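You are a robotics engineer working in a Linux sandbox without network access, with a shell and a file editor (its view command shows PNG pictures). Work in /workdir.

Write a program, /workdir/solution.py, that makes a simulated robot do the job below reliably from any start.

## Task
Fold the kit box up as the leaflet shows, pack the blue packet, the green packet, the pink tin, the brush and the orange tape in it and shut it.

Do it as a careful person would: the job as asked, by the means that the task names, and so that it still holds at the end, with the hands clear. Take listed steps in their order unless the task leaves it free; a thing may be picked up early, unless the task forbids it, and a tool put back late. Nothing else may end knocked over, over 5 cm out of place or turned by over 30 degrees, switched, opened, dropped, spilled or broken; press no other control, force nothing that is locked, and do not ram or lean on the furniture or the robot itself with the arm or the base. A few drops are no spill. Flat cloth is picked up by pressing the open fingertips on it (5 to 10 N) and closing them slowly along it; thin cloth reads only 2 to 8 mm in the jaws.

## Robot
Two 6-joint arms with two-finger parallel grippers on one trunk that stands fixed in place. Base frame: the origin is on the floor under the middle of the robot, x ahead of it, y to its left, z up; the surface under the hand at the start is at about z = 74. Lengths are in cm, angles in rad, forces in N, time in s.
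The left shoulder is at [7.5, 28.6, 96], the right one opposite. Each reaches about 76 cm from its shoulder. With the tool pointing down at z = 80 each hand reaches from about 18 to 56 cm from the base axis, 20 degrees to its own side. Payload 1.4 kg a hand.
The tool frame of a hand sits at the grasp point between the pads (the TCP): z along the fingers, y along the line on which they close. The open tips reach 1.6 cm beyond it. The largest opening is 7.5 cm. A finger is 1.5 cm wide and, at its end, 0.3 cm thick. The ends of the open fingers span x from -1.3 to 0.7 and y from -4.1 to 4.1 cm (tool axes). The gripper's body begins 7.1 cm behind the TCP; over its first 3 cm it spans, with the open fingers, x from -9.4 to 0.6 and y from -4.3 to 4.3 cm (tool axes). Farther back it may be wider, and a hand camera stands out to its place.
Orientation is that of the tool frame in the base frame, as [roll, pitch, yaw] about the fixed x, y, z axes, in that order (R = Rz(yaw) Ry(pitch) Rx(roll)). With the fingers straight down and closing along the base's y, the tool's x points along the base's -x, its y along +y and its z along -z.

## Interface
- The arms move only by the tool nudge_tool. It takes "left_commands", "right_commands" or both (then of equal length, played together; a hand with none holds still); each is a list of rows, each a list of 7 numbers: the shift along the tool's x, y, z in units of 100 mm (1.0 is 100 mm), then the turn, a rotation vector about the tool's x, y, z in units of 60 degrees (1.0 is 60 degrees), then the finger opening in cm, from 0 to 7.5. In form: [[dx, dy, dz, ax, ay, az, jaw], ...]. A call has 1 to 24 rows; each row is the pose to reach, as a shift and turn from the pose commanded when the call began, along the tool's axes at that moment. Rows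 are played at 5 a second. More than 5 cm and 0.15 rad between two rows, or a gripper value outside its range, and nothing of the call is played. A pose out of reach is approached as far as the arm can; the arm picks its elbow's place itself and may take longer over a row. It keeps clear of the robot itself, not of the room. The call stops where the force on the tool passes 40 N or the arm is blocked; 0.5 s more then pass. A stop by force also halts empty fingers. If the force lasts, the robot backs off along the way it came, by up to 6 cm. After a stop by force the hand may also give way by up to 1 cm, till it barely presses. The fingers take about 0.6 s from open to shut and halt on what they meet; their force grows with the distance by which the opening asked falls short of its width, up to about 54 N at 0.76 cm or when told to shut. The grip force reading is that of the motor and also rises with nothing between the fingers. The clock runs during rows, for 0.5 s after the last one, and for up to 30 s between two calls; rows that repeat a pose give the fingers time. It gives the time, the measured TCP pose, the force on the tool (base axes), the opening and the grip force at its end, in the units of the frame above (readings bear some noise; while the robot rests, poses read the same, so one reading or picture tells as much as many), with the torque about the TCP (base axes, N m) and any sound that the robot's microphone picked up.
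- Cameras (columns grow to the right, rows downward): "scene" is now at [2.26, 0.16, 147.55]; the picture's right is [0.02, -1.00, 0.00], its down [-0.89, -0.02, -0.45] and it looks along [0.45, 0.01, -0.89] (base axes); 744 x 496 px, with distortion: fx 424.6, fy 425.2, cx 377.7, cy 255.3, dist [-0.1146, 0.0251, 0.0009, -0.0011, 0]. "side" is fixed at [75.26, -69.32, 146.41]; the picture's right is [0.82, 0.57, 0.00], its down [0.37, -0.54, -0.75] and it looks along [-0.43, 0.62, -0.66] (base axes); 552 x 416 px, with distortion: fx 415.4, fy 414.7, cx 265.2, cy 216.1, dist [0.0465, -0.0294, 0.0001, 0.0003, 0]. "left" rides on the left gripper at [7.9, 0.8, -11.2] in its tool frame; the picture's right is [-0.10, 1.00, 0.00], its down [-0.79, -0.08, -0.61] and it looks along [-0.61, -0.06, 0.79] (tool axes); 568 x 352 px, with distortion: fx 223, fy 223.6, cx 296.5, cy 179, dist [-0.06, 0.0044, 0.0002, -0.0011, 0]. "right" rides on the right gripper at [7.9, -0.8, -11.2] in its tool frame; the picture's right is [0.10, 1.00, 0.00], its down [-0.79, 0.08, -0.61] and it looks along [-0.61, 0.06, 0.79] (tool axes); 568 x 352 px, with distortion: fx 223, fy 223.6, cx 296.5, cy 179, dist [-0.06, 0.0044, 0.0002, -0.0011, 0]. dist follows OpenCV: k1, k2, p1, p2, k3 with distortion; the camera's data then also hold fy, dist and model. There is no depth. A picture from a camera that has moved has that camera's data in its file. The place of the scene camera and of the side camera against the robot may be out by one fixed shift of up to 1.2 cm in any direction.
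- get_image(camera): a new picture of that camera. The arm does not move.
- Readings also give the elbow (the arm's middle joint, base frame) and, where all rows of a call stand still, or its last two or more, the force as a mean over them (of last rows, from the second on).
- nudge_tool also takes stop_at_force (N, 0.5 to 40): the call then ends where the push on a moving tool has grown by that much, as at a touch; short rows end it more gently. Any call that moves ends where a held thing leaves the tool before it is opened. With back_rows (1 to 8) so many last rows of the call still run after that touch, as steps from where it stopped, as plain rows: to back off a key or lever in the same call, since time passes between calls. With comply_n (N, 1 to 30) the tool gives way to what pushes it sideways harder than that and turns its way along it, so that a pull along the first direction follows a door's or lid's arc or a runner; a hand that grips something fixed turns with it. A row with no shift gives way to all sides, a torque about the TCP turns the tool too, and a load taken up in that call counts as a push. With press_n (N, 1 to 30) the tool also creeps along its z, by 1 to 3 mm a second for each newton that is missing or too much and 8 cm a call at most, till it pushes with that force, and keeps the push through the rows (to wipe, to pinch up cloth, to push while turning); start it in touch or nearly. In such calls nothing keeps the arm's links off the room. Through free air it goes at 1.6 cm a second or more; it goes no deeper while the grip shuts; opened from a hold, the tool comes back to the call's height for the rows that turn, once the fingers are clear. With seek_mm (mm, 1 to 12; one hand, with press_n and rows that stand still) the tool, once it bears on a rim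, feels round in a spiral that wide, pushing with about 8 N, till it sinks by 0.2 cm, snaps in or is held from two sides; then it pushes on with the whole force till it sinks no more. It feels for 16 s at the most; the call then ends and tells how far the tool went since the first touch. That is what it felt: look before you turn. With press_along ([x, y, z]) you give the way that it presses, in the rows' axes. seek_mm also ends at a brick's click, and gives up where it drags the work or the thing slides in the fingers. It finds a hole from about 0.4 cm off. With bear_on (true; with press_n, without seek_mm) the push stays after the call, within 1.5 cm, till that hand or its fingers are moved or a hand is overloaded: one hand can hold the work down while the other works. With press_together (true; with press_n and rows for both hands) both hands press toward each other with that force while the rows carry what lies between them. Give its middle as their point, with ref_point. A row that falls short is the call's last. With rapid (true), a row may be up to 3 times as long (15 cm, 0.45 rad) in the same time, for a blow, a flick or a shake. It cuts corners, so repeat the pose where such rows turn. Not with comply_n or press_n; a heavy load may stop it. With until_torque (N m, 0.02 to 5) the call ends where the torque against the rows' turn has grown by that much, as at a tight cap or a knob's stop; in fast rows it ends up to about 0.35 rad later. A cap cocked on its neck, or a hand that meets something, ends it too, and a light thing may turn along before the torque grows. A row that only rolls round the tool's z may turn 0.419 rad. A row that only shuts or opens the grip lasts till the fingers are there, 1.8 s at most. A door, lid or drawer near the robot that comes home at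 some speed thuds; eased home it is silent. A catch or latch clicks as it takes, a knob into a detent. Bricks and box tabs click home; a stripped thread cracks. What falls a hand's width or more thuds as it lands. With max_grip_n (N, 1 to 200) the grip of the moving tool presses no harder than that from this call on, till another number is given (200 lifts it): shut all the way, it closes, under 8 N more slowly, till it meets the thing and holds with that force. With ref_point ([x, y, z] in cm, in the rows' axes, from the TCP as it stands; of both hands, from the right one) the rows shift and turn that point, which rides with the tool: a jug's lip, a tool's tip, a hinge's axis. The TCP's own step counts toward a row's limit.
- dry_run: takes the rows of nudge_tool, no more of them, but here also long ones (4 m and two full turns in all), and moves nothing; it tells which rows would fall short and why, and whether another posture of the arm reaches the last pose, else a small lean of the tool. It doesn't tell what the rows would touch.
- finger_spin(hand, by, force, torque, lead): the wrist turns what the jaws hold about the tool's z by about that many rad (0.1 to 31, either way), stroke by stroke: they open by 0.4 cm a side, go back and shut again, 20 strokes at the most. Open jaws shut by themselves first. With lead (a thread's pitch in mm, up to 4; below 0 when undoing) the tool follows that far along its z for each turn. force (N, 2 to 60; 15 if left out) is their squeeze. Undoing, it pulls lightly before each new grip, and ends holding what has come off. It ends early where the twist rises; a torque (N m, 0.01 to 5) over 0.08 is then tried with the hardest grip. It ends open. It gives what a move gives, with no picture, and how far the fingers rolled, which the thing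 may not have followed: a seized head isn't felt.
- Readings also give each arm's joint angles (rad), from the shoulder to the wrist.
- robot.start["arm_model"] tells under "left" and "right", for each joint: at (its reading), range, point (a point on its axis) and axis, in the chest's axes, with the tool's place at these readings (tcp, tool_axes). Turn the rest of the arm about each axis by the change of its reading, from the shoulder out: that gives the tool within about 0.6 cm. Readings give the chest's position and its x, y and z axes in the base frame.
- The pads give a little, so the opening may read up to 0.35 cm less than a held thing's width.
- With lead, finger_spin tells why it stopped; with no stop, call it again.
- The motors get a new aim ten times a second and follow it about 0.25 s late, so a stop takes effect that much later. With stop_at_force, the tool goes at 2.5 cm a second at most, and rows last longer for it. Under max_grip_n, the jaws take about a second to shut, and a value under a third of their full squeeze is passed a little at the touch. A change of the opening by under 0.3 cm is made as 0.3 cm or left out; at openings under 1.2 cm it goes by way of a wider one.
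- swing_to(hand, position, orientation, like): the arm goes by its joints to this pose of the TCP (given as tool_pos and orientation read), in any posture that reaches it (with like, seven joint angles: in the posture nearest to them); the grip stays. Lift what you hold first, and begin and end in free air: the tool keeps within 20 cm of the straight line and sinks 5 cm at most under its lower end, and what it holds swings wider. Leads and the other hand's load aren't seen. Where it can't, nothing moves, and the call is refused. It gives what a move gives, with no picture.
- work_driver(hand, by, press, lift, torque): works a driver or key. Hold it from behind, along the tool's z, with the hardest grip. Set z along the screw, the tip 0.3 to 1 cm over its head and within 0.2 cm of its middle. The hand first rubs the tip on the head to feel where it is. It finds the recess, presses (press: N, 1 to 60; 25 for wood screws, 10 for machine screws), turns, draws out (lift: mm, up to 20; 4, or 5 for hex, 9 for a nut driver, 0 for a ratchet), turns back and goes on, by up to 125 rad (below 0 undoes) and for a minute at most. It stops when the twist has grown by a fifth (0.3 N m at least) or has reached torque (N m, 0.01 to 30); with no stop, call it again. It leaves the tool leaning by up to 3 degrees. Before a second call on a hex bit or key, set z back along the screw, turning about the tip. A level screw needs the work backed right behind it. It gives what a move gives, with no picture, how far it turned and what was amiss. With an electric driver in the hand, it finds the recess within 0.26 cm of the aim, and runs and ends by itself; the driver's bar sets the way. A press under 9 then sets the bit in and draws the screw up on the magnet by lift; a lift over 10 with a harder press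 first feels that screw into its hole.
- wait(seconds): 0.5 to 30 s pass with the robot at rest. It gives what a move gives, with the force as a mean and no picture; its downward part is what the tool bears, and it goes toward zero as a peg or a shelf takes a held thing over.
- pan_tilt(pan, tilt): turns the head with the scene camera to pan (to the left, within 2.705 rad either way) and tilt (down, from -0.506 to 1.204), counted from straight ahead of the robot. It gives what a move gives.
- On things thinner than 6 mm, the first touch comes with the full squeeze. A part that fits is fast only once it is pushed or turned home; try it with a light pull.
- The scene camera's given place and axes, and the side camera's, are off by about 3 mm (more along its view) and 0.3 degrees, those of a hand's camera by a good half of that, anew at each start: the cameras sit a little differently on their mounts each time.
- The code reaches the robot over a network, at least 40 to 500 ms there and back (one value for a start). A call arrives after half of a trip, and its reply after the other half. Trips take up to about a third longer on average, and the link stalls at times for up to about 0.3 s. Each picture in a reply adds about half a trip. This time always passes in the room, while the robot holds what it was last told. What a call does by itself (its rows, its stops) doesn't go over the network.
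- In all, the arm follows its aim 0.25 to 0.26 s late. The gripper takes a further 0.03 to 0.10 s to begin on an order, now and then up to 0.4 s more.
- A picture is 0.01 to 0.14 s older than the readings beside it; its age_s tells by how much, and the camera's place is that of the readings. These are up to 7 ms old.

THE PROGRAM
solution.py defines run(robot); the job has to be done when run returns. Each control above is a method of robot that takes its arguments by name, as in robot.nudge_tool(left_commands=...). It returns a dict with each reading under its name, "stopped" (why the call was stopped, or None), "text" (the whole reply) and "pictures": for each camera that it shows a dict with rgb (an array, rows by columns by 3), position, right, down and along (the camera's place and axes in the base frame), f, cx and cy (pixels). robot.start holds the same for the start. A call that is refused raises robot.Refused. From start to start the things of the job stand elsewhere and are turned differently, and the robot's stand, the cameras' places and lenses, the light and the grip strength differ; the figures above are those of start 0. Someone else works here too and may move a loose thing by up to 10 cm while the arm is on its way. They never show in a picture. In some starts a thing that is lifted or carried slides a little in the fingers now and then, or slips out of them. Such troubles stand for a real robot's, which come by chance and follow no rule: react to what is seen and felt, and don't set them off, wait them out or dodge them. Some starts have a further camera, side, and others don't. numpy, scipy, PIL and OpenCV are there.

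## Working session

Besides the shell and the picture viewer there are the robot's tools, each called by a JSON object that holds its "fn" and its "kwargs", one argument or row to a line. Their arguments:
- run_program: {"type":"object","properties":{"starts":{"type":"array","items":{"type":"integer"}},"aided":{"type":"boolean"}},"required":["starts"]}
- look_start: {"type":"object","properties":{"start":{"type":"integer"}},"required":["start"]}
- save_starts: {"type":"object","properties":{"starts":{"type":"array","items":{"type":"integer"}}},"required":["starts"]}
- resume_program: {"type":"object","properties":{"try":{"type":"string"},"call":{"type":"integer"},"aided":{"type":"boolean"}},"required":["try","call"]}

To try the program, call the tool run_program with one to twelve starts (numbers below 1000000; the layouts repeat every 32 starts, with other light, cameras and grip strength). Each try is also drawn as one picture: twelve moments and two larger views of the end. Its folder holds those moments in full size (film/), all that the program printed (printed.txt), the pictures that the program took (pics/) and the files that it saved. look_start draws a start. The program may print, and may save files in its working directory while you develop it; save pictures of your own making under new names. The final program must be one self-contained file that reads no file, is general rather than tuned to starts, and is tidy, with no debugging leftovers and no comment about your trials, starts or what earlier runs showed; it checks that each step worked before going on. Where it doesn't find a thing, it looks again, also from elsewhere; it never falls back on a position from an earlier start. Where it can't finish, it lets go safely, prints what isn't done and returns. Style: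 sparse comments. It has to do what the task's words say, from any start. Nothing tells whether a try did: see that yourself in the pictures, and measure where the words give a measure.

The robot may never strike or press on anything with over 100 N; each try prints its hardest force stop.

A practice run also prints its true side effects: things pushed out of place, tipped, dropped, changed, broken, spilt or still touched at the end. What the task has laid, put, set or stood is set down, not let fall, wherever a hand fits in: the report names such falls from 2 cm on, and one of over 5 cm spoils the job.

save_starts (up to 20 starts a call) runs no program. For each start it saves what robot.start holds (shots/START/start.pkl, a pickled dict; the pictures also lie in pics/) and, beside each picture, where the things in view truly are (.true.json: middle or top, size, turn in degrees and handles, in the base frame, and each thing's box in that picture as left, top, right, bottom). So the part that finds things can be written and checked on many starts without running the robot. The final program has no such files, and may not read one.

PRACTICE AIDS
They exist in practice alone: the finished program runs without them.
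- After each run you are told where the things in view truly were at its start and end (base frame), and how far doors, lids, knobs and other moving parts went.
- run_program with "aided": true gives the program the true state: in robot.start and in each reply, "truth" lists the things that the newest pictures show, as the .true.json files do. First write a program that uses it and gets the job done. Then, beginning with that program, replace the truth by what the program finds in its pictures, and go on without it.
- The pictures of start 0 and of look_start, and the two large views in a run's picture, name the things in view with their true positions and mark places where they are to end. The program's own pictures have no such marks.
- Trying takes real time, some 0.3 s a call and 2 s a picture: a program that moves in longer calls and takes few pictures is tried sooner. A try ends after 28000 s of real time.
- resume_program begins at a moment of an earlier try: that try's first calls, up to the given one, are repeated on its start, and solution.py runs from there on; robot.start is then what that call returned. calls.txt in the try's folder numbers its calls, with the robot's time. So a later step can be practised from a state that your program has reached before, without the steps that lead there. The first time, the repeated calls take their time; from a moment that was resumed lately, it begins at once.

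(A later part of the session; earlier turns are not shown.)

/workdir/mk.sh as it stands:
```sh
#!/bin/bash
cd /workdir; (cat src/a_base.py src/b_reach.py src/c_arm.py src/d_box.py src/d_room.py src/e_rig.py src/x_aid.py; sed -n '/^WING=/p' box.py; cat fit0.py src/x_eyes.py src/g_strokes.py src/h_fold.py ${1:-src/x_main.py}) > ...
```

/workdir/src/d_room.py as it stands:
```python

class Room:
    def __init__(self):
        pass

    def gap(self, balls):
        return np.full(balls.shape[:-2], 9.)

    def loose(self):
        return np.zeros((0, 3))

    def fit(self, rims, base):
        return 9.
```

```bash
cd /workdir; cat src/h_fold.py; cat src/x_aid.py src/x_eyes.py src/x_main.py
```

```text
# ---------------------------------------------------------------- folding

class Folder(Eyes):
    """Folds the blank up into an open box."""

    def plan(self, stroke, skip=(), others=None, hands=HANDS):
        return self.choose(stroke.moved(*placement(self.box.pose)), self.obstacles(skip), others, hands)

    def approach(self, make, skip=(), plan=None, others=None, hands=HANDS):
        """Go to a stroke's first waypoint and look from there; gives its waypoints as the box then lies."""
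        for attempt in range(3):
            plan = plan or self.plan(make(), skip, others, hands)
            if plan.margin < -.6:
                raise Trouble('no posture for the stroke')
            self.begin(plan)
            before = self.box.rims(), self.box.pose.copy()
            self.look(plan.hand)
            if norm(self.box.world(self.box.rims()) - self.box.world(*before)).max() < 1.5:
                return plan, self.again(plan, make())
            plan = None
        raise Trouble('the box keeps moving')

    def again(self, plan, stroke):
        return stroke.moved(*placement(self.box.pose)).keys(plan.index)

    def ease(self, strokes, poses):
        """For each pose of the box: the margin that the best alternative of the hardest stroke has."""
        R, t = spin(EZ, poses[:, 2])[:, None, None], np.c_[poses[:, :2], np.full(len(poses), TABLE)][:, None, None]
        worst = np.full(len(poses), 9.)
        for s in strokes:
            tip, tool, force, best = turned(R, s.tip) + t, R @ s.R, turned(R, s.force), np.full(len(poses), -9.)
            jaw = np.broadcast_to(s.jaw, tip.shape[:-1])
            for side in {1, -1} - {-np.sign(s.end[0] * np.cos(self.box.pose[2]))}:
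                q, spare, forearm = posture(side, tip, tool)
                *aim, twist = strained(tip, tool, force)
                margin = np.minimum.reduce([spare - 1, posture(side, *aim)[1] - 1, (.24 - twist) * 40]).min(2)
                margin = np.minimum(margin, np.minimum(2 * floor_gap(tip, tool, jaw).min(2) + 1, (1.3 - abs(np.diff(q, axis=2)).max((2, 3))) * 6))
                k = margin > -3
                balls = covering(tip[k], tool[k], jaw[k], forearm[k])
                margin[k] = np.minimum(margin[k], np.minimum(plate_gap(balls) - .8, self.room.gap(balls)).min(1, initial=9))
                best = np.maximum(best, margin.max(1))
            worst = np.minimum(worst, best)
        return worst

    def handles(self):
        return [n for n in ('side+', 'side-', 'front') if self.box.angle[n] > 55 and (n != 'front' or self.tucked)]

    def suit(self, *strokes):
        """Slide the box to where the strokes can be played, unless they can where it is."""
        for attempt in range(3):
            here = self.ease(strokes, self.box.pose[None])[0]
            if here > .6 - .3 * attempt:
                return
            steps = np.array(grid(np.arange(-12, 13, 2), np.arange(-9, 10, 3), np.arange(-24, 25, 8) * DEG if self.handles() else [0])).T
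            poses, rims = self.box.pose + steps, self.box.rims()
            room = np.array([self.room.fit(self.box.world(rims, pose), pose) for pose in poses])
            way = norm(steps * vec(1, 1, 20))
            keep = np.argsort(way + 1e3 * (room < min(0., room[way.argmin()])))[:(room >= min(0., room[way.argmin()])).sum()][:260]
            ease = self.ease(strokes, poses[keep])
            astray = np.hypot(poses[keep, 1] + 2 * np.cos(poses[keep, 2]), 20 * wrap(poses[keep, 2], np.pi))
            i = (np.exp(1.5 - ease) + way[keep] / 16 + astray / 20 + .5 * np.exp(-room[keep])).argmin()
            if ease[i] < here + .3:
                return
            self.slide(poses[keep[i]])

    def slide(self, goal):
        start, (R1, t1) = self.box.pose.copy(), placement(goal)

        def stroke():
            R0, t0 = placement(self.box.pose)
            if self.handles():
                tip, R, rock = (np.concatenate(a) for a in zip(*[handle_keys(self.box, n) for n in self.handles()]))
                jaw, shut, cost, press, drag = 4., 0., abs(rock) / 30, 0 * EZ, 0 * EZ
            else:
                tools = leanings(20, 20, 8)
                u, v, j = grid((-4, 0, 4), (2, 7), range(len(tools)))
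                tip, R = np.c_[u, v, 0 * u + CARD], tools[j.astype(int)]
                jaw = shut = 6.
                cost, press = 30 * abs(R[:, 2, 1]) + abs(u) / 4 + abs(v - 7) / 5, -6 * EZ
                drag = 3.3 * R0.T @ unit(t1 - t0 + 1e-6)
            end, Q = (tip @ R1.T + t1 - t0) @ R0, R0.T @ R1 @ R
            return Stroke([key(tip + 6 * EZ, R, jaw), key(tip, R, jaw), key(tip, R, shut, press + drag), key(end, Q, shut, press + drag),
                           key(end, Q, shut, press), key(end, Q, jaw), key(end + 6 * EZ, Q, jaw)], cost)

        plan, keys = self.approach(stroke, skip=PANELS)
        self.move(plan.arm, keys[:2])
        if self.handles() and self.grip(plan.arm, 0) < .08:
            raise Trouble('missed the wall')
        self.move(plan.arm, keys[2:], step=1.5)
        self.box.pose = np.array(goal)
        self.look(plan.hand, wide=True)
        self.log('slide', plan, start, goal)

    def pinch(self, name, squeeze):
        plan, keys = self.approach(lambda: pinch_stroke(self.box, name), family(name))
        arm = plan.arm
        self.move(arm, keys[:2])
        self.move(arm, keys[2:4], step=1.)
        held = self.grip(arm, 0, squeeze, hold=3)
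        if held > keys[3][2] - 2.2:
            rolling = [key(tip, R, 0, force, moment) for tip, R, jaw, force, moment in
                       self.again(plan, pinch_stroke(self.box, name, held=held + .1))[4:]]
            self.move(arm, rolling, step=1.5)
        end = arm.width
        tip, R = arm.planned()
        self.move(arm, [key(tip, R, 0, -4 * EZ)], hold=0)
        self.grip(arm, 7.5)
        self.move(arm, [key(tip + 2.5 * EZ, R, 7.5), key(keys[0][0] + EZ, keys[0][1], 7.5)])
        self.expect(name, 10 + .8 * self.box.angle[name])
        self.look(plan.hand, name)
        self.log('pinch', plan, name, held, end)

    def capture(self, arm, keys):
        self.move(arm, keys[:2])
        self.move(arm, keys[2:4], step=1.)
        self.grip(arm, 0)
        self.move(arm, keys[4:5], step=1.)
        if arm.width < .08:
            raise Trouble('the panel is not between the fingers')

    def roll(self, name, plan):
        plan, keys = self.approach(lambda: roll_stroke(self.box, name), family(name), plan)
        self.capture(plan.arm, keys)
        self.move(plan.arm, keys[5:8], step=1.5)
        held = plan.arm.width
        self.move(plan.arm, keys[8:])
        self.expect(name, max(self.box.angle[name], SPRING * plan.stroke.top[0]))
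        self.look(plan.hand, name)
        self.log('roll', plan, name, plan.stroke.top, held)

    def flatten(self, name):
        plan, keys = self.held(lambda: flatten_stroke(self.box, name), family(name), 16, PANELS[name].crease * EY)
        self.log('  hold', plan, self.box.local(self.arms[OTHER[plan.hand]].pose()[0]))
        self.move(plan.arm, keys[:2])
        for i in range(2, 9):
            self.move(plan.arm, keys[i:i + 1], step=1.)
            self.look(plan.hand)
            self.log('  flat', plan, i, self.box.local(plan.arm.pose()[0]), self.box.local(keys[i][0]), plan.arm.width, plan.arm.felt())
        self.move(plan.arm, keys[9:])
        self.expect(name, 90.)
        self.look(plan.hand, name)
        self.log('flatten', plan, name)

    def persist(self, what, done, step, tries):
        """Repeat a step until it shows as done."""
        for attempt in range(tries):
            if done():
                return
            try:
                step(attempt)
            except (Trouble, self.robot.Refused) as trouble:
                print(f'{what}: {trouble}')
                for arm in self.arms.values():
                    self.withdraw(arm)
                self.look(wide=True)
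        if not done():
            raise Trouble(what + ' is not done')

    def fold(self, name, enough=74):
        def step(attempt):
            self.suit(*folding_strokes(self.box, name))
            plan = self.plan(roll_stroke(self.box, name), family(name)) if self.box.angle[name] > 6 else None
            if plan and plan.margin > -.3 and (plan.stroke.risk[0] < 3 or self.box.angle[name] > 30):
                self.roll(name, plan)
            else:
                self.pinch(name, (17, 15, 19)[attempt % 3])
        self.persist('folding the ' + name, lambda: self.box.angle[name] > enough, step, 12)

    def held(self, make, skip, press, near):
        """Press the blank down with one hand, bring the other to the start of a stroke; gives that hand's plan and waypoints."""
        pairs = []
        for hand in HANDS:
            work = self.plan(make(), skip, hands=[hand])
            if work.margin > -.6:
                pairs.append((work, self.plan(hold_stroke(self.box, press, near), others=work.balls(), hands=[OTHER[hand]])))
        pairs = [p for p in pairs if p[1].margin > -.6]
        if not pairs:
            raise Trouble('no postures for both hands')
        work, hold = min(pairs, key=lambda p: p[0].score + p[1].score)
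        holding = self.arms[hold.hand].force[2] < -press + 1 and arm_gap(work.balls(), hold.arm.balls()).min() > 3
        if not holding:
            self.release()
            hold, keys = self.approach(lambda: hold_stroke(self.box, press, near), (), hold, work.balls(), [hold.hand])
            self.move(hold.arm, keys)
        self.travel(work.arm, work.keys[0])
        self.look(work.hand)
        return work, self.again(work, make())

    def release(self):
        for arm in self.arms.values():
            if arm.force[2] < -1:
                tip, R = arm.planned()
                self.move(arm, [key(tip, R, arm.jaw), key(tip + 7 * EZ, R, arm.jaw)])

    def fold_ear(self, name):
        def step(attempt):
            if self.ease([ear_stroke(self.box, name, True)], self.box.pose[None])[0] < 0:
                self.release()
                self.suit(ear_stroke(self.box, name, True))
            plan, keys = self.held(lambda: ear_stroke(self.box, name), family(PANELS[name].parent), 9, -1.2 * PANELS[name].crease[1] * EY)
            self.move(plan.arm, keys[:2])
            if self.grip(plan.arm, 0) < .08:
                raise Trouble('missed the ear')
            self.move(plan.arm, keys[2:7])
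            held = plan.arm.width
            self.move(plan.arm, keys[7:])
            self.expect(name, max(self.box.angle[name], SPRING * plan.stroke.top[0]))
            self.look(plan.hand, name)
            self.log('ear', plan, name, plan.stroke.top, held)
        self.persist('folding the ' + name, lambda: self.box.angle[name] > 75, step, 6)

    def fold_front(self):
        chain = ['front', 'top', 'inner']
        ears = chain + ['front ear+', 'front ear-']

        def step(attempt):
            slope = free_edge(self.box, 'inner')[1]
            if self.box.angle['front'] > 30:
                plan, keys = self.held(lambda: tuck_stroke(self.box), ears, 16, 8 * EY)
                self.move(plan.arm, keys[:2])
                self.heard = ''
                bias, v = 0., placement(self.box.pose)[0][:, 1]
                self.move(plan.arm, keys[2:5])
                for i in range(5, 12):
                    tip, *rest = keys[i]
                    for again in range(3):
                        self.move(plan.arm, [key(tip + bias * v, *rest)], step=1.)
                        miss = (tip - plan.arm.pose()[0]) @ v
                        if abs(miss) < .2:
                            break
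                        bias = np.clip(bias + miss, -1.5, 1.5)
                    self.robot.get_image(camera='scene'); self.robot.get_image(camera='right')
                    self.log('tuck', plan, i, again, bias, self.box.local(plan.arm.pose()[0])[1:], self.box.local(keys[i][0])[1:], plan.arm.width, plan.arm.felt())
                self.move(plan.arm, keys[12:13], step=1., hold=6, max_grip_n=30)
                self.look(plan.hand)
                self.log('tuck', plan, plan.arm.width, [l for l in self.heard.split('\n') if 'click' in l or 'sound' in l])
                self.move(plan.arm, keys[13:])
                self.look(plan.hand, *chain)
                self.tucked = self.box.angle['top'] + self.box.angle['inner'] > 160
                return
            plan = self.plan(raise_stroke(self.box), chain) if slope > 4 else None
            if plan and plan.margin > -.3 and plan.stroke.risk[0] < 3:
                plan, keys = self.held(lambda: raise_stroke(self.box), chain, 16, 8 * EY)
                self.capture(plan.arm, keys)
                self.move(plan.arm, keys[5:7], step=1.5)
                self.log('raise', plan, plan.arm.width)
                self.move(plan.arm, keys[7:])
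                self.look(plan.hand, *chain)
                self.log('raise', plan)
            else:
                self.release()
                self.pinch('inner', (17, 15, 19)[attempt % 3])
        self.persist('rolling the front wall over', lambda: self.tucked, step, 4)
        self.release()

import pickle, os, glob, time
np.set_printoptions(precision=1, suppress=True, linewidth=200)
TRUE = {'front': 'front wall', 'top': 'wall top', 'inner': 'inner wall', 'back': 'back wall', 'lid': 'lid', 'flap': 'lid flap'}
for _t, _w in (('+', 'right'), ('-', 'left')):
    TRUE.update({'side' + _t: _w + ' side', 'front ear' + _t: _w + ' front ear', 'back ear' + _t: _w + ' back ear', 'wing' + _t: _w + ' lid wing'})
SHORT = {n: ''.join(w[0] for w in n.split())+(n[-1] if n[-1] in '+-' else n[1:3]) for n in TRUE}


class Spy:
    def __init__(s, robot):
        s.r, s.start, s.Refused, s.n, s.T, s.clock, s.fresh = robot, robot.start, robot.Refused, 0, {}, robot.start['clock'], {}
        s.take(robot.start)

    def take(s, r):
        s.clock = r.get('clock', s.clock)
        for t in r.get('truth', []): s.T[t['name']] = t; s.fresh[t['name']] = s.n

    def __getattr__(s, name):
        def call(**k):
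            r = getattr(s.r, name)(**k); s.n += 1; s.take(r); return r
        return call

    def angles(s):
        return {n: s.T['kit box ' + w]['now'] for n, w in TRUE.items() if 'kit box ' + w in s.T}

    def pose(s):
        b = s.T['kit box']; return vec(*b['centre'][:2], b['yaw'] * DEG)


class Dev:
    def log(self, what, plan, *more):
        A = ' '.join('%s%s%.0f' % (SHORT[n], '=' if self.robot.n - self.robot.fresh['kit box ' + TRUE[n]] < 4 else '~', a) for n, a in self.robot.angles().items() if abs(a) > 1.5)
        p = self.robot.pose() / vec(1, 1, DEG)
        print('%d %.0fs' % (self.robot.n, self.robot.clock), what, plan and '%s m%.1f' % (plan.hand[0], plan.margin), *[round(m, 2) if isinstance(m, float) else m for m in more], '|', p, A)

    def checkpoint(self, label):
        state = {k: v for k, v in self.__dict__.items() if k not in ('robot', 'arms', 'box', 'room')}
        D = dict(state=state, arms={h: a.__dict__ for h, a in self.arms.items()}, box=self.box.__dict__, room=self.room.__dict__, T=self.robot.T, n=self.robot.n, label=label,
                 start={k: v for k, v in self.robot.start.items() if k != 'pictures'})
        self.note(self.robot.wait(seconds=.5)); D['n'] = self.robot.n; D['clock'] = self.robot.clock; D['tip'] = self.arms['left'].q.copy()
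        if not os.environ.get('MOCK'): pickle.dump(D, open('/workdir/ck/%s_%s.pkl' % (os.path.basename(os.getcwd()), label), 'wb'))
        print('checkpoint', label, 'call', self.robot.n)


def resumed(Job, robot):
    spy = Spy(robot)
    if robot.start['clock'] < 1: return Job(spy), None
    for f in sorted(glob.glob('/workdir/ck/*.pkl'))[::-1]:
        D = pickle.load(open(f, 'rb'))
        if abs(D['clock'] - robot.start['clock']) < .06 and abs(np.array(robot.start['left_joint angles'])[JOINTS] - D['tip']).max() < .01:
            spy.start = D['start']; job = Job(spy); job.__dict__.update(D['state']); job.box = Box(vec(0, 0, 0)); job.box.__dict__.update(D['box']); job.room.__dict__.update(D['room'])
            for h in HANDS: job.arms[h].__dict__.update(D['arms'][h])
            spy.T = {**D['T'], **spy.T}; spy.fresh = dict.fromkeys(spy.T, 0); spy.n = D['n']; print('resumed', f)
            return job, D['label']
    raise RuntimeError('no checkpoint %s' % robot.start['clock'])


class Eyes(Rig, Dev):
    tucked = False

    def expect(self, name, angle):
        self.box.angle[name] = angle

    def look(self, hand=None, *names, wide=False):
        D = dict(pics={}, arms={h: dict(a.__dict__) for h, a in self.arms.items()}, prior=(self.box.pose.copy(), dict(self.box.angle)), names=names, wide=wide)
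        for c in ['scene'] + [hand] * bool(hand):
            D['pics'][c] = {k: v for k, v in self.robot.get_image(camera=c)['pictures'][c].items() if k != 'rgb'}; D['pics'][c]['n'] = self.robot.n
        self.box.pose = self.robot.pose(); self.box.angle.update(self.robot.angles())
        D.update(T=dict(self.robot.T), pose=self.box.pose.copy(), angle=dict(self.box.angle), fresh=dict(self.robot.fresh))
        if not os.environ.get('MOCK'): pickle.dump(D, open('look%04d.pkl' % self.robot.n, 'wb'))

    def calibrate(self):
        self.box = Box(self.robot.pose()); Rb, c = placement(self.box.pose)
        for h, a in self.arms.items():
            self.park(self.arms[OTHER[h]]); rows, Y = [], []
            for (x, y, z), tilt, roll in (((40, 16, 90), .2, 0), ((38, 13, 86), .3, 1.1), ((50, 14, 88), .6, -.9), ((36, 18, 84), 0, -.5), ((34, -3, 86), .3, .6), ((42, 3, 85), .5, -.4)):
                p = vec(x, y * a.side + 2, z); rad = unit([x - 6, p[1] - 30 * a.side, 0])
                self.travel(a, key(p, rotv(cross(rad, EZ) * tilt) @ rotv(EZ * roll * a.side) @ frame(-EZ, -rad), 3))
                p = self.robot.get_image(camera=h)['pictures'][h]
                if not os.environ.get('MOCK'): pickle.dump(dict(pics={h: {**{k: v for k, v in p.items() if k != 'rgb'}, 'n': self.robot.n}}, arms={h: dict(a.__dict__) for h, a in self.arms.items()}, pose=self.box.pose.copy(), angle=dict(self.box.angle)), open('cal%04d.pkl' % self.robot.n, 'wb'))
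                Rc, tc = campose(p); pr, Rr, P, A = a.fk(a.q); pt, Rt = a.fk(a.true_q())[:2]; Q = Rt @ Rr.T
                Rc, tc = Q @ Rc, pt + Q @ (tc - pr)
                R, t, n, m, sd, rms = fit_blank(p, Rb.T @ Rc, Rb.T @ (tc - c)); R = Rb @ R; t = Rb @ t + c
                if sd[:3].max() > .3: continue
                J = np.r_[cross(A, tc - P).T, 20 * A.T]; C = np.zeros((6, 6)); C[:3, :3] = Rt; C[3:, 3:] = Rt * 20
                rows.append(np.c_[J, C]); Y.append(np.r_[t - tc, 20 * logr(R @ Rc.T)])
            while True:
                A = np.vstack(rows); y = np.concatenate(Y); w = .08 / np.r_[np.ones(6) * 2 * DEG, [.13] * 3, [.17 * DEG] * 3]
                x = np.linalg.solve(A.T @ A + np.diag(w ** 2), A.T @ y); e = norm((y - A @ x).reshape(-1, 6))
                if e.max() < .3 or len(Y) < 4: break
                rows.pop(e.argmax()); Y.pop(e.argmax())
            if not os.environ.get('MOCK'): a.offset = x[:6]; a.way = a.way + x[:6]
            print('cal', h, len(rows), x[:6] / DEG, (y - A @ x).std().round(2))
            self.park(a)


def run(robot):
    job, at = resumed(Folder, robot)
    def sides():
        def ease(n): return job.ease(folding_strokes(job.box, n), job.box.pose[None])[0]
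        for n in sorted(('side+', 'side-'), key=ease, reverse=True): job.fold(n)
    def flat():
        for n in ('side+', 'side-'):
            job.suit(flatten_stroke(job.box, n, True)); job.flatten(n)
        job.release()
    def ears():
        job.suit(*[ear_stroke(job.box, n, True) for n in EARS])
        for n in EARS: job.fold_ear(n)
        job.release()
    EARS = ['back ear+', 'back ear-', 'front ear+', 'front ear-']
    steps = [('cal', job.calibrate), ('sides', sides), ('flat', flat), ('ears', ears), ('front', job.fold_front)]
    first = [n for n, f in steps].index(at) + 1 if at else 0
    for n, f in steps[first:]:
        t = time.process_time(); f(); job.checkpoint(n); print('cpu %.0f' % (time.process_time() - t))
```

```bash
cd /workdir; cat fit0.py; cat mock.py; cat cam.py; cat /tmp/sub.py; ls runs | tail -20
```

```text
def blank_points():
    P=[];N=[];K=[]
    def add(a,b,kind,step=.6):
        a,b=np.array(a,float),np.array(b,float); L=np.linalg.norm(b-a); n=max(1,int((L-.6)/step)); d=(b-a)/L
        for t in (np.arange(n)+.5)/n*(L-.6)+.3:
            for s in (1,-1):
                p=a+d*t; P.append([s*p[0],p[1],.3]); N.append([s*d[1],-d[0],0]); K.append(kind)
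    for line in ([(0,-19.82),(3.8,-19.82)],[(7.6,-19.82),(9.55,-19.82),(9.85,-15.)],[(10.5,-14.7),(13.9,-14.7),(15.05,-12.8),(15.05,-8.8)],[(15.2,-8.8),(15.2,8.8)],[(15.05,8.8),(15.05,12.8),(13.9,14.7),(11.5,14.7)],WING[1:],[(9.4,31.55),(8.15,35.92),(0,35.92)]):
        for a,b in zip(line,line[1:]): add(a,b,0)
    for v,u in ((-9.15,10),(9.15,10),(14.2,9.5),(31.55,9.3),(-14.55,9.7)): add((0,v),(u,v),1)
    add((10.15,-8.5),(10.15,8.5),1); add((9.7,15.5),(9.7,30.5),1)
    add((10.6,8.8),(15,8.8),1); add((10.6,-8.8),(15,-8.8),1)
    return np.array(P),np.array(N),np.array(K)
BP,BN,BK=blank_points()
def proj(p,c):
    z=np.maximum(c[...,2],1e-3); x=c[...,0]/z;y=c[...,1]/z;k1,k2,p1,p2,k3=p['dist'];r=np.minimum(x*x+y*y,4)
    g=1+k1*r+k2*r*r+k3*r**3
    return np.stack([p['f']*(x*g+2*p1*x*y+p2*(r+2*x*x))+p['cx'],p['fy']*(y*g+p1*(r+2*y*y)+2*p2*x*y)+p['cy']],-1)
def fit_blank(p,Rc,tc,dbg=None):
    """Rc,tc: camera pose in the box frame"""
    rgb=cv2.GaussianBlur(p['rgb'].astype(np.float32),(0,0),.7); H,W=rgb.shape[:2]
    lum=rgb.sum(-1)+10; ch=(rgb[...,0]-rgb[...,1])/lum; L=np.log(lum)
    x=np.zeros(6)
    def cam(x,P): 
        return (P-tc-x[:3])@(rotv(x[3:]/20)@Rc)
    for it,rng in enumerate((14,10,6,4,3,3)):
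        c=cam(x,BP); m=proj(p,c); ok=(c[:,2]>3)&(m[:,0]>4)&(m[:,0]<W-5)&(m[:,1]>4)&(m[:,1]<H-5)
        P,N,K,m=BP[ok],BN[ok],BK[ok],m[ok]
        t=proj(p,cam(x,P+.1*np.cross([0,0,1],N)))-m; n=np.c_[t[:,1],-t[:,0]]; n/=np.linalg.norm(n,axis=1)[:,None]
        sc=((proj(p,cam(x,P+.1*N))-m)*n).sum(1)*10; n*=np.sign(sc)[:,None]; sc=abs(sc)
        s=np.arange(-rng-6,rng+6.1,.5); S=(m[:,None]+s[None,:,None]*n[:,None]).astype(np.float32)
        tt=np.c_[n[:,1],-n[:,0]][:,None].astype(np.float32)
        get=lambda im: sum(cv2.remap(im,(S+k*tt)[...,0],(S+k*tt)[...,1],cv2.INTER_LINEAR,borderMode=cv2.BORDER_REPLICATE) for k in (-1.5,0,1.5))/3
        C,Lm=get(ch),get(L); cm=np.median(cv2.remap(L,m[K==1,:1].astype(np.float32),m[K==1,1:].astype(np.float32),1))
        i=np.arange(12,len(s)-12)
        step=(C[:,i-3]-C[:,i+3])/.08*(Lm[:,i+8]>cm-.8)
        w=np.clip(np.round(sc*.45*2),4,12).astype(int)[:,None]; g=lambda j:np.take_along_axis(Lm,j,1)
        ridge=np.minimum(g(i-w),g(i+w))-Lm[:,i]; ridge=(.5*ridge+.25*(g(i-w)+g(i+w)-2*Lm[:,i]))/.06*(ridge>0)*(ridge<.25)*(Lm[:,i]>cm-.6)
        sco=np.where(K[:,None]==0,step,ridge); j=(sco*np.exp(-.3*(s[i]/rng)**2)).argmax(1).clip(1,len(i)-2); r=np.arange(len(j))
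        a,b,c_=sco[r,j-1],sco[r,j],sco[r,j+1]; d=s[i][j]+.5*np.clip(.5*(a-c_)/np.minimum(a-2*b+c_,-1e-6),-1,1)
        good=b>.5; wt=np.where(K==0,1,.6)*good*(sc>2)
        tgt=(m*n).sum(1)+d
        for k in range(4):
            res=lambda x:(proj(p,cam(x,P))*n).sum(1)-tgt
            r0=res(x); Jm=np.array([(res(x+1e-3*e)-r0)/1e-3 for e in np.eye(6)]).T
            w2=wt/(1+(r0/(rng/3 if k<2 else rng/4))**2)**2*1.0
            Hh=Jm.T@(Jm*w2[:,None])*.3+np.eye(6)*1.
            x=x-np.linalg.solve(Hh,Jm.T@(w2*r0)*.3+x*1.)
    inl=(abs(r0)<1.2)&(wt>0)
    if dbg is not None:
        im=cv2.resize(p['rgb'][...,::-1],None,fx=1.5,fy=1.5)
        for (u,v),g in zip(proj(p,cam(x,P)),inl): cv2.circle(im,(int(u*1.5+.75),int(v*1.5+.75)),1,(0,255,0) if g else (0,0,255),-1)
        dbg.append(im)
    return rotv(x[3:]/20)@Rc,tc+x[:3],inl.sum(),len(inl),np.sqrt(np.diag(np.linalg.inv(Hh))),r0[inl].std()
def campose(p): return Rotation.from_matrix(np.c_[p['right'],p['down'],p['along']]).as_matrix(),np.array(p['position'])
"""Kinematic stand-in: strokes always do what the program expects."""
import sys,os,runpy,numpy as np,time
os.environ['MOCK']='1'
from scipy.spatial.transform import Rotation
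from cam import start,truth
import importlib.util
spec=importlib.util.spec_from_file_location('sol','solution.py'); S=importlib.util.module_from_spec(spec); spec.loader.exec_module(S)
class Mock:
    class Refused(Exception): pass
    def __init__(s,n):
        s.start=start(n); s.start['truth']=list(truth(n).values()); s.a={h:S.Arm(h,s.start) for h in S.HANDS}; s.n=0; s.t=0
        s.aim={h:a.fk(a.q)[:2] for h,a in s.a.items()}
    def reply(s):
        r={k:v for k,v in s.start.items() if k not in('pictures','arm_model','truth')}; r['text']='clock: 0'; r['pictures']={}; s.n+=1; r['clock']=s.t
        for h,a in s.a.items():
            p,R=a.fk(a.q)[:2]; r[h+'_tool_pos']=list(p); r[h+'_orientation']=list(Rotation.from_matrix(R).as_euler('xyz')); r[h+'_joint angles']=list(np.insert(a.q,2,0)); r[h+'_grip_width']=max(a.jaw,.22)
        return r
    def nudge_tool(s,left_commands=None,right_commands=None,**kw):
        for h,rows in (('left',left_commands),('right',right_commands)):
            if rows is None: continue
            assert 1<=len(rows)<=24; p0,R0=s.aim[h]; a=s.a[h]; lp,lR=p0,R0; s.t+=len(rows)*.2+.7; worst=9,9
            for r in np.array(rows):
                p,R=p0+R0@r[:3]*10,R0@S.rotv(r[3:6]*np.pi/3); assert 0<=r[6]<=7.5
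                if np.linalg.norm(p-lp)>5 or np.linalg.norm(S.logr(lR.T@R))>.15: raise RuntimeError('row too long')
                a.q,e=a.ik(p,R,a.q); a.jaw=r[6]; lp,lR=p,R; s.aim[h]=p,R
                if e>.3: print('ik short',s.n,e)
                B={k:S.covering(p+R@S.TIP,R,s.a[k].jaw,S.posture(s.a[k].side,p+R@S.TIP,R)[2]) for k,(p,R) in s.aim.items()}
                worst=min(worst[0],S.arm_gap(B['left'],B['right'])),min(worst[1],S.plate_gap(B[h]))
            if worst[0]<2 or worst[1]<0: print('gap short',s.n,np.round(worst,1))
        return s.reply()
    def swing_to(s,hand,position,orientation,like=None):
        s.aim[hand]=np.array(position),Rotation.from_euler("xyz",orientation).as_matrix(); s.a[hand].q=s.a[hand].ik(*s.aim[hand],s.a[hand].q)[0]; return s.reply()
    def wait(s,seconds): return s.reply()
    def pan_tilt(s,pan,tilt): return s.reply()
    def get_image(s,camera): s.n+=1; return dict(pictures={camera:s.start['pictures'][camera]},text='taken',stopped=None)
def look(self,hand=None,*names,wide=False):
    b=self.box; T=self.robot.T
    if len(names)==3:
        if b.angle['front']<30: b.angle.update(front=47,top=8,inner=8)
        else: b.angle.update(front=90,top=90,inner=90)
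    T['kit box']=dict(centre=list(b.pose[:2]),yaw=b.pose[2]/S.DEG)
    for n,w in S.TRUE.items(): T['kit box '+w]=dict(now=b.angle[n]); self.robot.fresh['kit box '+w]=self.robot.n
def calibrate(self): self.box=S.Box(self.robot.pose())
if __name__=='__main__':
    if len(sys.argv)<3: S.Eyes.calibrate=calibrate
    S.Eyes.look=look
    m=Mock(int(sys.argv[1])); S.run(m); print('calls',m.n,'time',round(m.t))
import numpy as np, cv2, json, pickle, glob
def project(p,P):
    P=np.asarray(P,float); d=P-np.asarray(p['position'])
    x=d@np.asarray(p['right']); y=d@np.asarray(p['down']); z=d@np.asarray(p['along'])
    x=x/z;y=y/z;k1,k2,p1,p2,k3=p['dist'];r=x*x+y*y
    g=1+k1*r+k2*r*r+k3*r**3
    xd=x*g+2*p1*x*y+p2*(r+2*x*x); yd=y*g+p1*(r+2*y*y)+2*p2*x*y
    return np.stack([p['f']*xd+p['cx'],p['fy']*yd+p['cy']],-1)
def truth(s):
    T={}
    for f in glob.glob(f'shots/{s}/pics/*.true.json'):
        for t in json.load(open(f))['things']: T[t['name']]=t
    return T
def start(s): return pickle.load(open(f'shots/{s}/start.pkl','rb'))
def sub(path, old, new, count=1):
    s = open(path).read()
    assert old in s, (path, old)
    open(path, 'w').write(s.replace(old, new, count))
H, G, B, M, E, D, C = ['/workdir/src/' + f for f in ('h_fold.py', 'g_strokes.py', 'b_reach.py', 'x_main.py', 'e_rig.py', 'd_box.py', 'c_arm.py')]
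021_start11
022_start11
023_start12
024_start11
025_start11
026_start11
027_start11
028_start11
029_start11
030_start11
031_start4
032_start4
033_start11
033_start12
034_start27
035_start27
036_start27
037_start27
038_start27
039_start27
```

```bash
cd /workdir; ./mk.sh; time python3 mock.py 27 2>&1 | tail -30 | cut -c1-200
```

```text
87 195s   flat r m2.2 3 [-9.7 -6.9  4.1] [-10.5  -7.    4.3] 0.22 [0.1 0.4 1. ] | [36.3 -2.6 13. ] s+=90 s-=79
88 196s   flat r m2.2 4 [-7.2 -6.7  3.8] [-8.8 -7.   4. ] 0.22 [-0.   0.6  1.2] | [36.3 -2.6 13. ] s+=90 s-=79
89 197s   flat r m2.2 5 [-4.5 -5.9  2.7] [-7.6 -7.   3.2] 0.22 [-1.8 -0.6  3.6] | [36.3 -2.6 13. ] s+=90 s-=79
90 199s   flat r m2.2 6 [-4.5 -5.5  0.7] [-7.1 -7.   2.5] 0.22 [-1.6 -1.   3.6] | [36.3 -2.6 13. ] s+=90 s-=79
91 200s   flat r m2.2 7 [-5.9 -5.6 -1.4] [-6.6 -7.   1.7] 0.22 [-1.2 -1.   3.1] | [36.3 -2.6 13. ] s+=90 s-=79
92 201s   flat r m2.2 8 [-6.7 -5.9 -2.5] [-6.3 -7.   0.7] 0.22 [-1.1 -0.8  3. ] | [36.3 -2.6 13. ] s+=90 s-=79
93 204s flatten r m2.2 side- | [36.3 -2.6 13. ] s+=90 s-=90
checkpoint flat call 95
cpu 2
101 224s slide l m5.0 [36.3 -2.6  0.2] [38.3 -2.6 -0.1] | [38.3 -2.6 -3. ] s+=90 s-=90
111 256s ear l m1.3 back ear+ [162.] 0.22 | [38.3 -2.6 -3. ] s+=90 be+=84 s-=90
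121 287s ear l m1.4 back ear- [162.] 0.22 | [38.3 -2.6 -3. ] s+=90 be+=84 s-=90 be-=84
131 318s ear r m3.5 front ear+ [162.] 0.22 | [38.3 -2.6 -3. ] s+=90 fe+=84 be+=84 s-=90 be-=84
141 348s ear r m1.9 front ear- [162.] 0.22 | [38.3 -2.6 -3. ] s+=90 fe+=84 be+=84 s-=90 fe-=84 be-=84
checkpoint ears call 143
cpu 3
151 366s pinch r m2.1 inner 0.22 0.22 | [38.3 -2.6 -3. ] inn=10 s+=90 fe+=84 be+=84 s-=90 fe-=84 be-=84
160 389s raise r m2.2 0.22 | [38.3 -2.6 -3. ] inn~10 s+~90 fe+~84 be+~84 s-~90 fe-~84 be-~84
161 393s raise r m2.2 | [38.3 -2.6 -3. ] fro=47 top=8 inn=8 s+=90 fe+=84 be+=84 s-=90 fe-=84 be-=84
169 402s tuck r m5.1 5 2 -0.8 [-9.8  7.3] [-10.4   7.9] 5.2 [-0.7 -1.4  2.6] | [38.3 -2.6 -3. ] fro~47 top~8 inn~8 s+~90 fe+~84 be+~84 s-~90 fe-~84 be-~84
173 404s tuck r m5.1 6 1 -0.49 [-8.4  5.7] [-8.4  6.9] 5.2 [-0.8 -1.3  2.9] | [38.3 -2.6 -3. ] fro~47 top~8 inn~8 s+~90 fe+~84 be+~84 s-~90 fe-~84 be-~84
178 408s tuck r m5.1 7 2 1.5 [-7.6  3. ] [-7.4  5.4] 4.77 [ 0.2 -0.3  1.3] | [38.3 -2.6 -3. ] fro~47 top~8 inn~8 s+~90 fe+~84 be+~84 s-~90 fe-~84 be-~84
183 412s tuck r m5.1 8 2 1.5 [-8.4  1. ] [-7.3  4. ] 4.77 [-0.4 -0.6  1.7] | [38.3 -2.6 -3. ] fro~47 top~8 inn~8 s+~90 fe+~84 be+~84 s-~90 fe-~84 be-~84
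188 415s tuck r m5.1 9 2 1.5 [-8.   0.2] [-7.3  2.9] 4.23 [0.4 0.  0.4] | [38.3 -2.6 -3. ] fro~47 top~8 inn~8 s+~90 fe+~84 be+~84 s-~90 fe-~84 be-~84
192 417s tuck r m5.1 10 1 0.79 [-7.6  0.8] [-7.7  1.9] 3.28 [-0.7  0.5  0.1] | [38.3 -2.6 -3. ] fro~47 top~8 inn~8 s+~90 fe+~84 be+~84 s-~90 fe-~84 be-~84
196 420s tuck r m5.1 11 1 0.06 [-8.2  1.1] [-8.2  1.4] 2.25 [-0.7  0.5  0.1] | [38.3 -2.6 -3. ] fro~47 top~8 inn~8 s+~90 fe+~84 be+~84 s-~90 fe-~84 be-~84
197 422s tuck r m5.1 0.22 [] | [38.3 -2.6 -3. ] fro=47 top=8 inn=8 s+=90 fe+=84 be+=84 s-=90 fe-=84 be-=84
checkpoint front call 200
cpu 1
calls 200 time 427
real	0m10.820s
user	0m8.653s
sys	0m2.136s
```

{"fn": "resume_program", "kwargs": {
  "try": "034_start27",
  "call": 164,
  "aided": true
}}

```text
start 27: the program crashed; ended at 757 s after 284 calls; force stops 0; side effects: none; picture: runs/040_start27/film.png
truly, at the start (base frame, cm): kit box middle [44.3, -5.6, 74.1], turned 5.0 degrees; blue packet middle [36.0, -42.2, 74.9], turned -77.0 degrees; kit box inside top [44.3, -5.4, 74.3], turned 5.0 degrees; green packet middle [52.5, -47.4, 74.9], turned 61.0 degrees; pink tin middle [57.8, -34.0, 74.8], turned 19.0 degrees; brush middle [42.0, 37.0, 74.9], turned -46.0 degrees; orange tape middle [62.8, 32.6, 74.9], turned -150.0 degrees; kit box lid flap middle [41.6, 28.0, 74.1], turned to 0.0 degrees (shut 90.0, open 0.0); kit box left lid wing middle [30.8, 16.7, 74.1], turned to 0.0 degrees (shut 90.0, open 0.0); kit box lid middle [42.5, 17.3, 74.1], turned to 0.0 degrees (shut 90.0, open 0.0); kit box left front ear middle [32.6, -18.3, 74.1], turned to -0.0 degrees (shut 90.0, open 0.0); kit box inner wall middle [45.7, -23.0, 74.1], turned to -0.0 degrees (shut 90.0, open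 0.0); kit box right lid wing middle [54.1, 18.6, 74.1], turned to 0.0 degrees (shut 90.0, open 0.0); kit box wall top middle [45.4, -20.1, 74.1], turned to -0.0 degrees (shut 90.0, open 0.0); kit box left back ear middle [30.7, 5.1, 74.1], turned to 0.0 degrees (shut 90.0, open 0.0)
truly, at the end (base frame, cm): kit box middle [36.8, -0.1, 74.1], turned 11.0 degrees; blue packet middle [36.0, -42.2, 74.9], turned -77.0 degrees; kit box inside top [36.8, 0.0, 74.3], turned 11.0 degrees; green packet middle [52.5, -47.4, 74.9], turned 61.0 degrees; pink tin middle [57.8, -34.0, 74.8], turned 19.0 degrees; brush middle [42.8, 38.2, 74.9], turned -34.0 degrees; orange tape middle [62.8, 32.6, 74.9], turned -150.0 degrees; kit box back wall middle [34.6, 11.4, 74.2], turned to 0.1 degrees (shut 90.0, open 0.0); kit box left back ear middle [27.7, 7.4, 76.9], turned to 83.6 degrees (shut 90.0, open 0.0); kit box lid middle [32.5, 22.4, 74.2], turned to -0.1 degrees (shut 90.0, open 0.0); kit box right back ear middle [42.4, 10.5, 76.9], turned to 79.5 degrees (shut 90.0, open 0.0); kit box inner wall middle [39.9, -16.3, 76.2], turned to 44.2 degrees (shut 90.0, open 0.0); kit box wall top middle [39.6, -14.5, 74.2], turned to 7.3 degrees (shut 90.0, open 0.0); kit box left lid wing middle [20.9, 20.5, 74.2], turned to 0.0 degrees (shut 90.0, open 0.0); kit box left front ear middle [31.3, -10.5, 76.9], turned to 82.9 degrees (shut 90.0, open 0.0); kit box front wall middle [39.0, -11.7, 74.2], turned to 0.1 degrees (shut 90.0, open 0.0)
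truly, parts that move: kit box lid flap turns from 90 (shut) to 0 (open) degrees: 0 at the start, 0 to 0 on the way, 0 at the end; kit box left lid wing turns from 90 (shut) to 0 (open) degrees: 0 at the start, 0 to 0 on the way, 0 at the end; kit box lid turns from 90 (shut) to 0 (open) degrees: 0 at the start, -0.2 to 1.2 on the way, -0.1 at the end; kit box left front ear turns from 90 (shut) to 0 (open) degrees: -0 at the start, -56.7 to 160.3 on the way, 82.9 at the end; kit box inner wall turns from 90 (shut) to 0 (open) degrees: -0 at the start, -0 to 87.6 on the way, 44.2 at the end; kit box right lid wing turns from 90 (shut) to 0 (open) degrees: 0 at the start, 0 to 0.5 on the way, 0.4 at the end; kit box wall top turns from 90 (shut) to 0 (open) degrees: -0 at the start, -0 to 19.9 on the way, 7.3 at the end; kit box left back ear turns from 90 (shut) to 0 (open) degrees: 0 at the start, -65.1 to 160.9 on the way, 83.6 at the end
7 fe+=-32 be+=66 s-=87 fe-=-28 be-~-32
279 447s slide r m4.1 [ 38.3 -10.6   0.2] [36.3 -1.6  0. ] | [36.3 -1.9  2. ] s+=87 fe+=-32 be+~66 s-=86 fe-=-28 be-=-32
292 472s ear l m3.7 back ear+ [162.] 0.22 | [35.9 -1.9  4. ] s+=84 fe+=-32 be+=80 s-=86 fe-=-28 be-~-32
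303 493s slide r m3.6 [35.9 -1.9  0.1] [41.9 -7.9  0.3] | [41.7 -8.2 18. ] s+=84 fe+=-32 be+~80 s-=86 fe-=-28 be-=-32
317 519s ear l m1.2 back ear- [100.] 0.22 | [41.8 -8.2 18. ] s+~84 fe+=-32 be+=80 s-=88 fe-=-28 be-=49
333 550s ear l m2.7 back ear- [162.] 0.22 | [41.8 -8.2 18. ] s+=84 fe+=-32 be+=80 s-=88 fe-=-28 be-=84
343 569s slide r m3.5 [41.8 -8.2  0.3] [35.8 -2.2  0. ] | [35.8 -2.3  3. ] s+=84 fe+~-32 be+=80 s-=87 fe-=-28 be-=84
360 605s ear r m2.7 front ear+ [162.] 0.22 | [35.4 -2.4  1. ] s+=85 fe+=81 be+=80 s-~87 fe-~-28 be-=84
370 622s slide r m3.2 [35.4 -2.4  0. ] [37.4 -5.4  0.3] | [37.2 -5.6 14. ] s+=85 fe+=81 be+~80 s-=87 fe-=-28 be-=84
385 654s ear r m1.4 front ear- [162.] 0.22 | [37.3 -5.6 15. ] s+~85 fe+~81 be+=80 s-=86 fe-=84 be-=84
checkpoint ears call 387
cpu 8
400 682s pinch r m1.8 inner 5.8 4.54 | [36.8 -4.6 15. ] top=2 inn=5 s+=86 fe+=71 be+=80 s-=86 fe-=83 be-=84
rolling the front wall over: the right arm stopped: stopped in row 3 (right hand): the held thing left the tool; the commanded pose is now the measured one
434 738s raise r m3.2 0.22 | [35.   3.3 14. ] fro=12 top=20 inn=79 bac=4 s+~86 fe+=71 be+=80 s-~86 fe-=83 be-=84
437 741s raise r m3.2 | [36.5 -2.8 13. ] top=7 inn=39 s+~86 fe+=71 be+=80 s-~86 fe-=83 be-=84
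445 754s raise r m3.4 0.18 | [36.   4.4 12. ] fro=9 top=17 inn=88 s+~86 fe+=71 be+=80 s-=86 fe-=83 be-=84
448 757s raise r m3.4 | [36.8 -0.1 11. ] top=7 inn=44 s+~86 fe+=71 be+=80 s-=86 fe-=83 be-=84
Traceback (most recent call last):
  File "solution.py", line 1254, in run
    t = time.process_time(); f(); job.checkpoint(n); print('cpu %.0f' % (time.process_time() - t))
                             ~^^
  File "solution.py", line 1233, in fold_front
    self.persist('rolling the front wall over', lambda: self.tucked, step, 4)
    ~~~~~~~~~~~~^^^^^^^^^^^^^^^^^^^^^^^^^^^^^^^^^^^^^^^^^^^^^^^^^^^^^^^^^^^^^
  File "solution.py", line 1137, in persist
    raise Trouble(what + ' is not done')
<run_path>.Trouble: rolling the front wall over is not done
```

```bash
cd /workdir; cut -c1-190 runs/040_start27/printed.txt | head -40
```

```text
resumed /workdir/ck/034_start27_sides.pkl
171 309s   hold r m1.6 [-5.6  6.3  0.6] | [36.3 -4.3 13. ] s+=75 be+~-2 s-=74
175 312s   flat r m1.6 2 [11.9 -6.3  4.1] [12.2 -7.   4.1] 0.0 [ 0.1 -1.5  2.7] | [36.3 -4.3 13. ] s+=75 be+~-2 s-=74
178 314s   flat r m1.6 3 [10.3 -6.1  4.3] [10.7 -6.8  4.3] 0.0 [-0.6 -1.5  0.6] | [36.2 -4.3 12. ] s+=93 be+~-2 s-=74
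181 315s   flat r m1.6 4 [ 8.4 -6.3  3.7] [ 9.1 -6.9  4. ] 0.0 [-1.6 -1.7 -0.7] | [36.2 -4.3 12. ] s+=118 be+~-2 s-=74
184 317s   flat r m1.6 5 [ 7.3 -6.2  2.9] [ 7.9 -6.8  3.2] 0.0 [-2.8 -2.4 -1.7] | [36.2 -4.4 12. ] s+=136 fe+=-3 be+~-2 s-=74
187 318s   flat r m1.6 6 [ 7.  -6.1  2.5] [ 7.3 -6.8  2.5] 0.0 [ -2.9  -2.5 -10.8] | [36.2 -4.4 12. ] s+=143 fe+=-18 be+~-2 s-=74
190 320s   flat r m1.6 7 [ 6.4 -6.2  2. ] [ 6.8 -6.8  1.7] 0.0 [ -1.9  -1.9 -21.4] | [36.2 -4.4 12. ] s+=152 fe+=-45 be+~-2 s-=74
193 321s   flat r m1.6 8 [ 6.2 -6.1  1.4] [ 6.6 -6.8  0.7] 0.0 [ -0.6  -1.4 -23.2] | [36.2 -4.4 12. ] s+=159 fe+=-63 be+~-2 s-=74
196 324s flatten r m1.6 side+ | [36.2 -4.4 12. ] s+=90 fe+=-32 be+~-2 s-=74
208 344s   hold r m2.2 [4.5 6.  0.4] | [36.2 -4.4 12. ] s+=90 fe+=-32 be+=-35 s-=74
212 347s   flat r m2.2 2 [-12.7  -6.8   4. ] [-12.3  -7.    4.1] 0.0 [ 0.4 -1.   1.5] | [36.2 -4.4 12. ] s+=90 fe+~-32 be+=-35 s-=74
215 349s   flat r m2.2 3 [-10.6  -6.9   4.4] [-10.5  -7.    4.3] 0.0 [ 1.6  0.2 -1.8] | [36.2 -4.4 12. ] s+=90 fe+~-32 be+=-35 s-=88
218 350s   flat r m2.2 4 [-9.1 -6.9  4. ] [-8.8 -7.   4. ] 0.0 [ 2.9  0.5 -2.2] | [36.2 -4.4 12. ] s+=90 fe+~-32 be+=-35 s-=108
221 352s   flat r m2.2 5 [-7.3 -7.   3. ] [-7.6 -7.   3.2] 0.0 [ 3.   0.1 -1.9] | [36.2 -4.4 12. ] s+=90 fe+~-32 be+=-35 s-=135 fe-=-2
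224 353s   flat r m2.2 6 [-7.  -6.9  2.5] [-7.1 -7.   2.5] 0.0 [  4.2   0.3 -12.6] | [36.3 -4.4 12. ] s+=90 fe+~-32 be+=-35 s-=144 fe-=-21 be-=-21
227 355s   flat r m2.2 7 [-6.6 -6.8  1.8] [-6.7 -7.   1.7] 0.0 [  3.4  -0.1 -21. ] | [36.3 -4.4 12. ] s+=90 fe+~-32 be+=-35 s-=156 fe-=-57 be-=-62
230 356s   flat r m2.2 8 [-6.7 -6.8  1.4] [-6.4 -7.   0.7] 0.0 [  3.6   0.9 -27.1] | [36.3 -4.4 12. ] s+=90 fe+~-32 be+=-35 s-=157 fe-=-57 be-=-65
233 360s flatten r m2.2 side- | [36.3 -4.4 12. ] s+=90 fe+~-32 be+=-35 s-=89 fe-=-28 be-=-32
checkpoint flat call 235
cpu 3
245 386s slide r m4.2 [36.3 -4.4  0.2] [38.3 -7.4  0.2] | [38.5 -7.7 11. ] s+=89 fe+=-32 be+~-35 s-=87 fe-=-28 be-=-32
253 394s slide r m6.1 [38.5 -7.7  0.2] [ 38.5 -10.7   0.2] | [ 38.4 -10.6  10. ] s+=89 fe+=-32 be+~-35 s-=87 fe-=-28 be-=-32
268 425s ear l m0.2 back ear+ [130.] 0.22 | [ 38.3 -10.6  10. ] s+=87 fe+=-32 be+=66 s-=87 fe-=-28 be-~-32
279 447s slide r m4.1 [ 38.3 -10.6   0.2] [36.3 -1.6  0. ] | [36.3 -1.9  2. ] s+=87 fe+=-32 be+~66 s-=86 fe-=-28 be-=-32
292 472s ear l m3.7 back ear+ [162.] 0.22 | [35.9 -1.9  4. ] s+=84 fe+=-32 be+=80 s-=86 fe-=-28 be-~-32
303 493s slide r m3.6 [35.9 -1.9  0.1] [41.9 -7.9  0.3] | [41.7 -8.2 18. ] s+=84 fe+=-32 be+~80 s-=86 fe-=-28 be-=-32
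317 519s ear l m1.2 back ear- [100.] 0.22 | [41.8 -8.2 18. ] s+~84 fe+=-32 be+=80 s-=88 fe-=-28 be-=49
333 550s ear l m2.7 back ear- [162.] 0.22 | [41.8 -8.2 18. ] s+=84 fe+=-32 be+=80 s-=88 fe-=-28 be-=84
343 569s slide r m3.5 [41.8 -8.2  0.3] [35.8 -2.2  0. ] | [35.8 -2.3  3. ] s+=84 fe+~-32 be+=80 s-=87 fe-=-28 be-=84
360 605s ear r m2.7 front ear+ [162.] 0.22 | [35.4 -2.4  1. ] s+=85 fe+=81 be+=80 s-~87 fe-~-28 be-=84
370 622s slide r m3.2 [35.4 -2.4  0. ] [37.4 -5.4  0.3] | [37.2 -5.6 14. ] s+=85 fe+=81 be+~80 s-=87 fe-=-28 be-=84
385 654s ear r m1.4 front ear- [162.] 0.22 | [37.3 -5.6 15. ] s+~85 fe+~81 be+=80 s-=86 fe-=84 be-=84
checkpoint ears call 387
cpu 8
400 682s pinch r m1.8 inner 5.8 4.54 | [36.8 -4.6 15. ] top=2 inn=5 s+=86 fe+=71 be+=80 s-=86 fe-=83 be-=84
rolling the front wall over: the right arm stopped: stopped in row 3 (right hand): the held thing left the tool; the commanded pose is now the measured one
434 738s raise r m3.2 0.22 | [35.   3.3 14. ] fro=12 top=20 inn=79 bac=4 s+~86 fe+=71 be+=80 s-~86 fe-=83 be-=84
437 741s raise r m3.2 | [36.5 -2.8 13. ] top=7 inn=39 s+~86 fe+=71 be+=80 s-~86 fe-=83 be-=84
445 754s raise r m3.4 0.18 | [36.   4.4 12. ] fro=9 top=17 inn=88 s+~86 fe+=71 be+=80 s-=86 fe-=83 be-=84
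```

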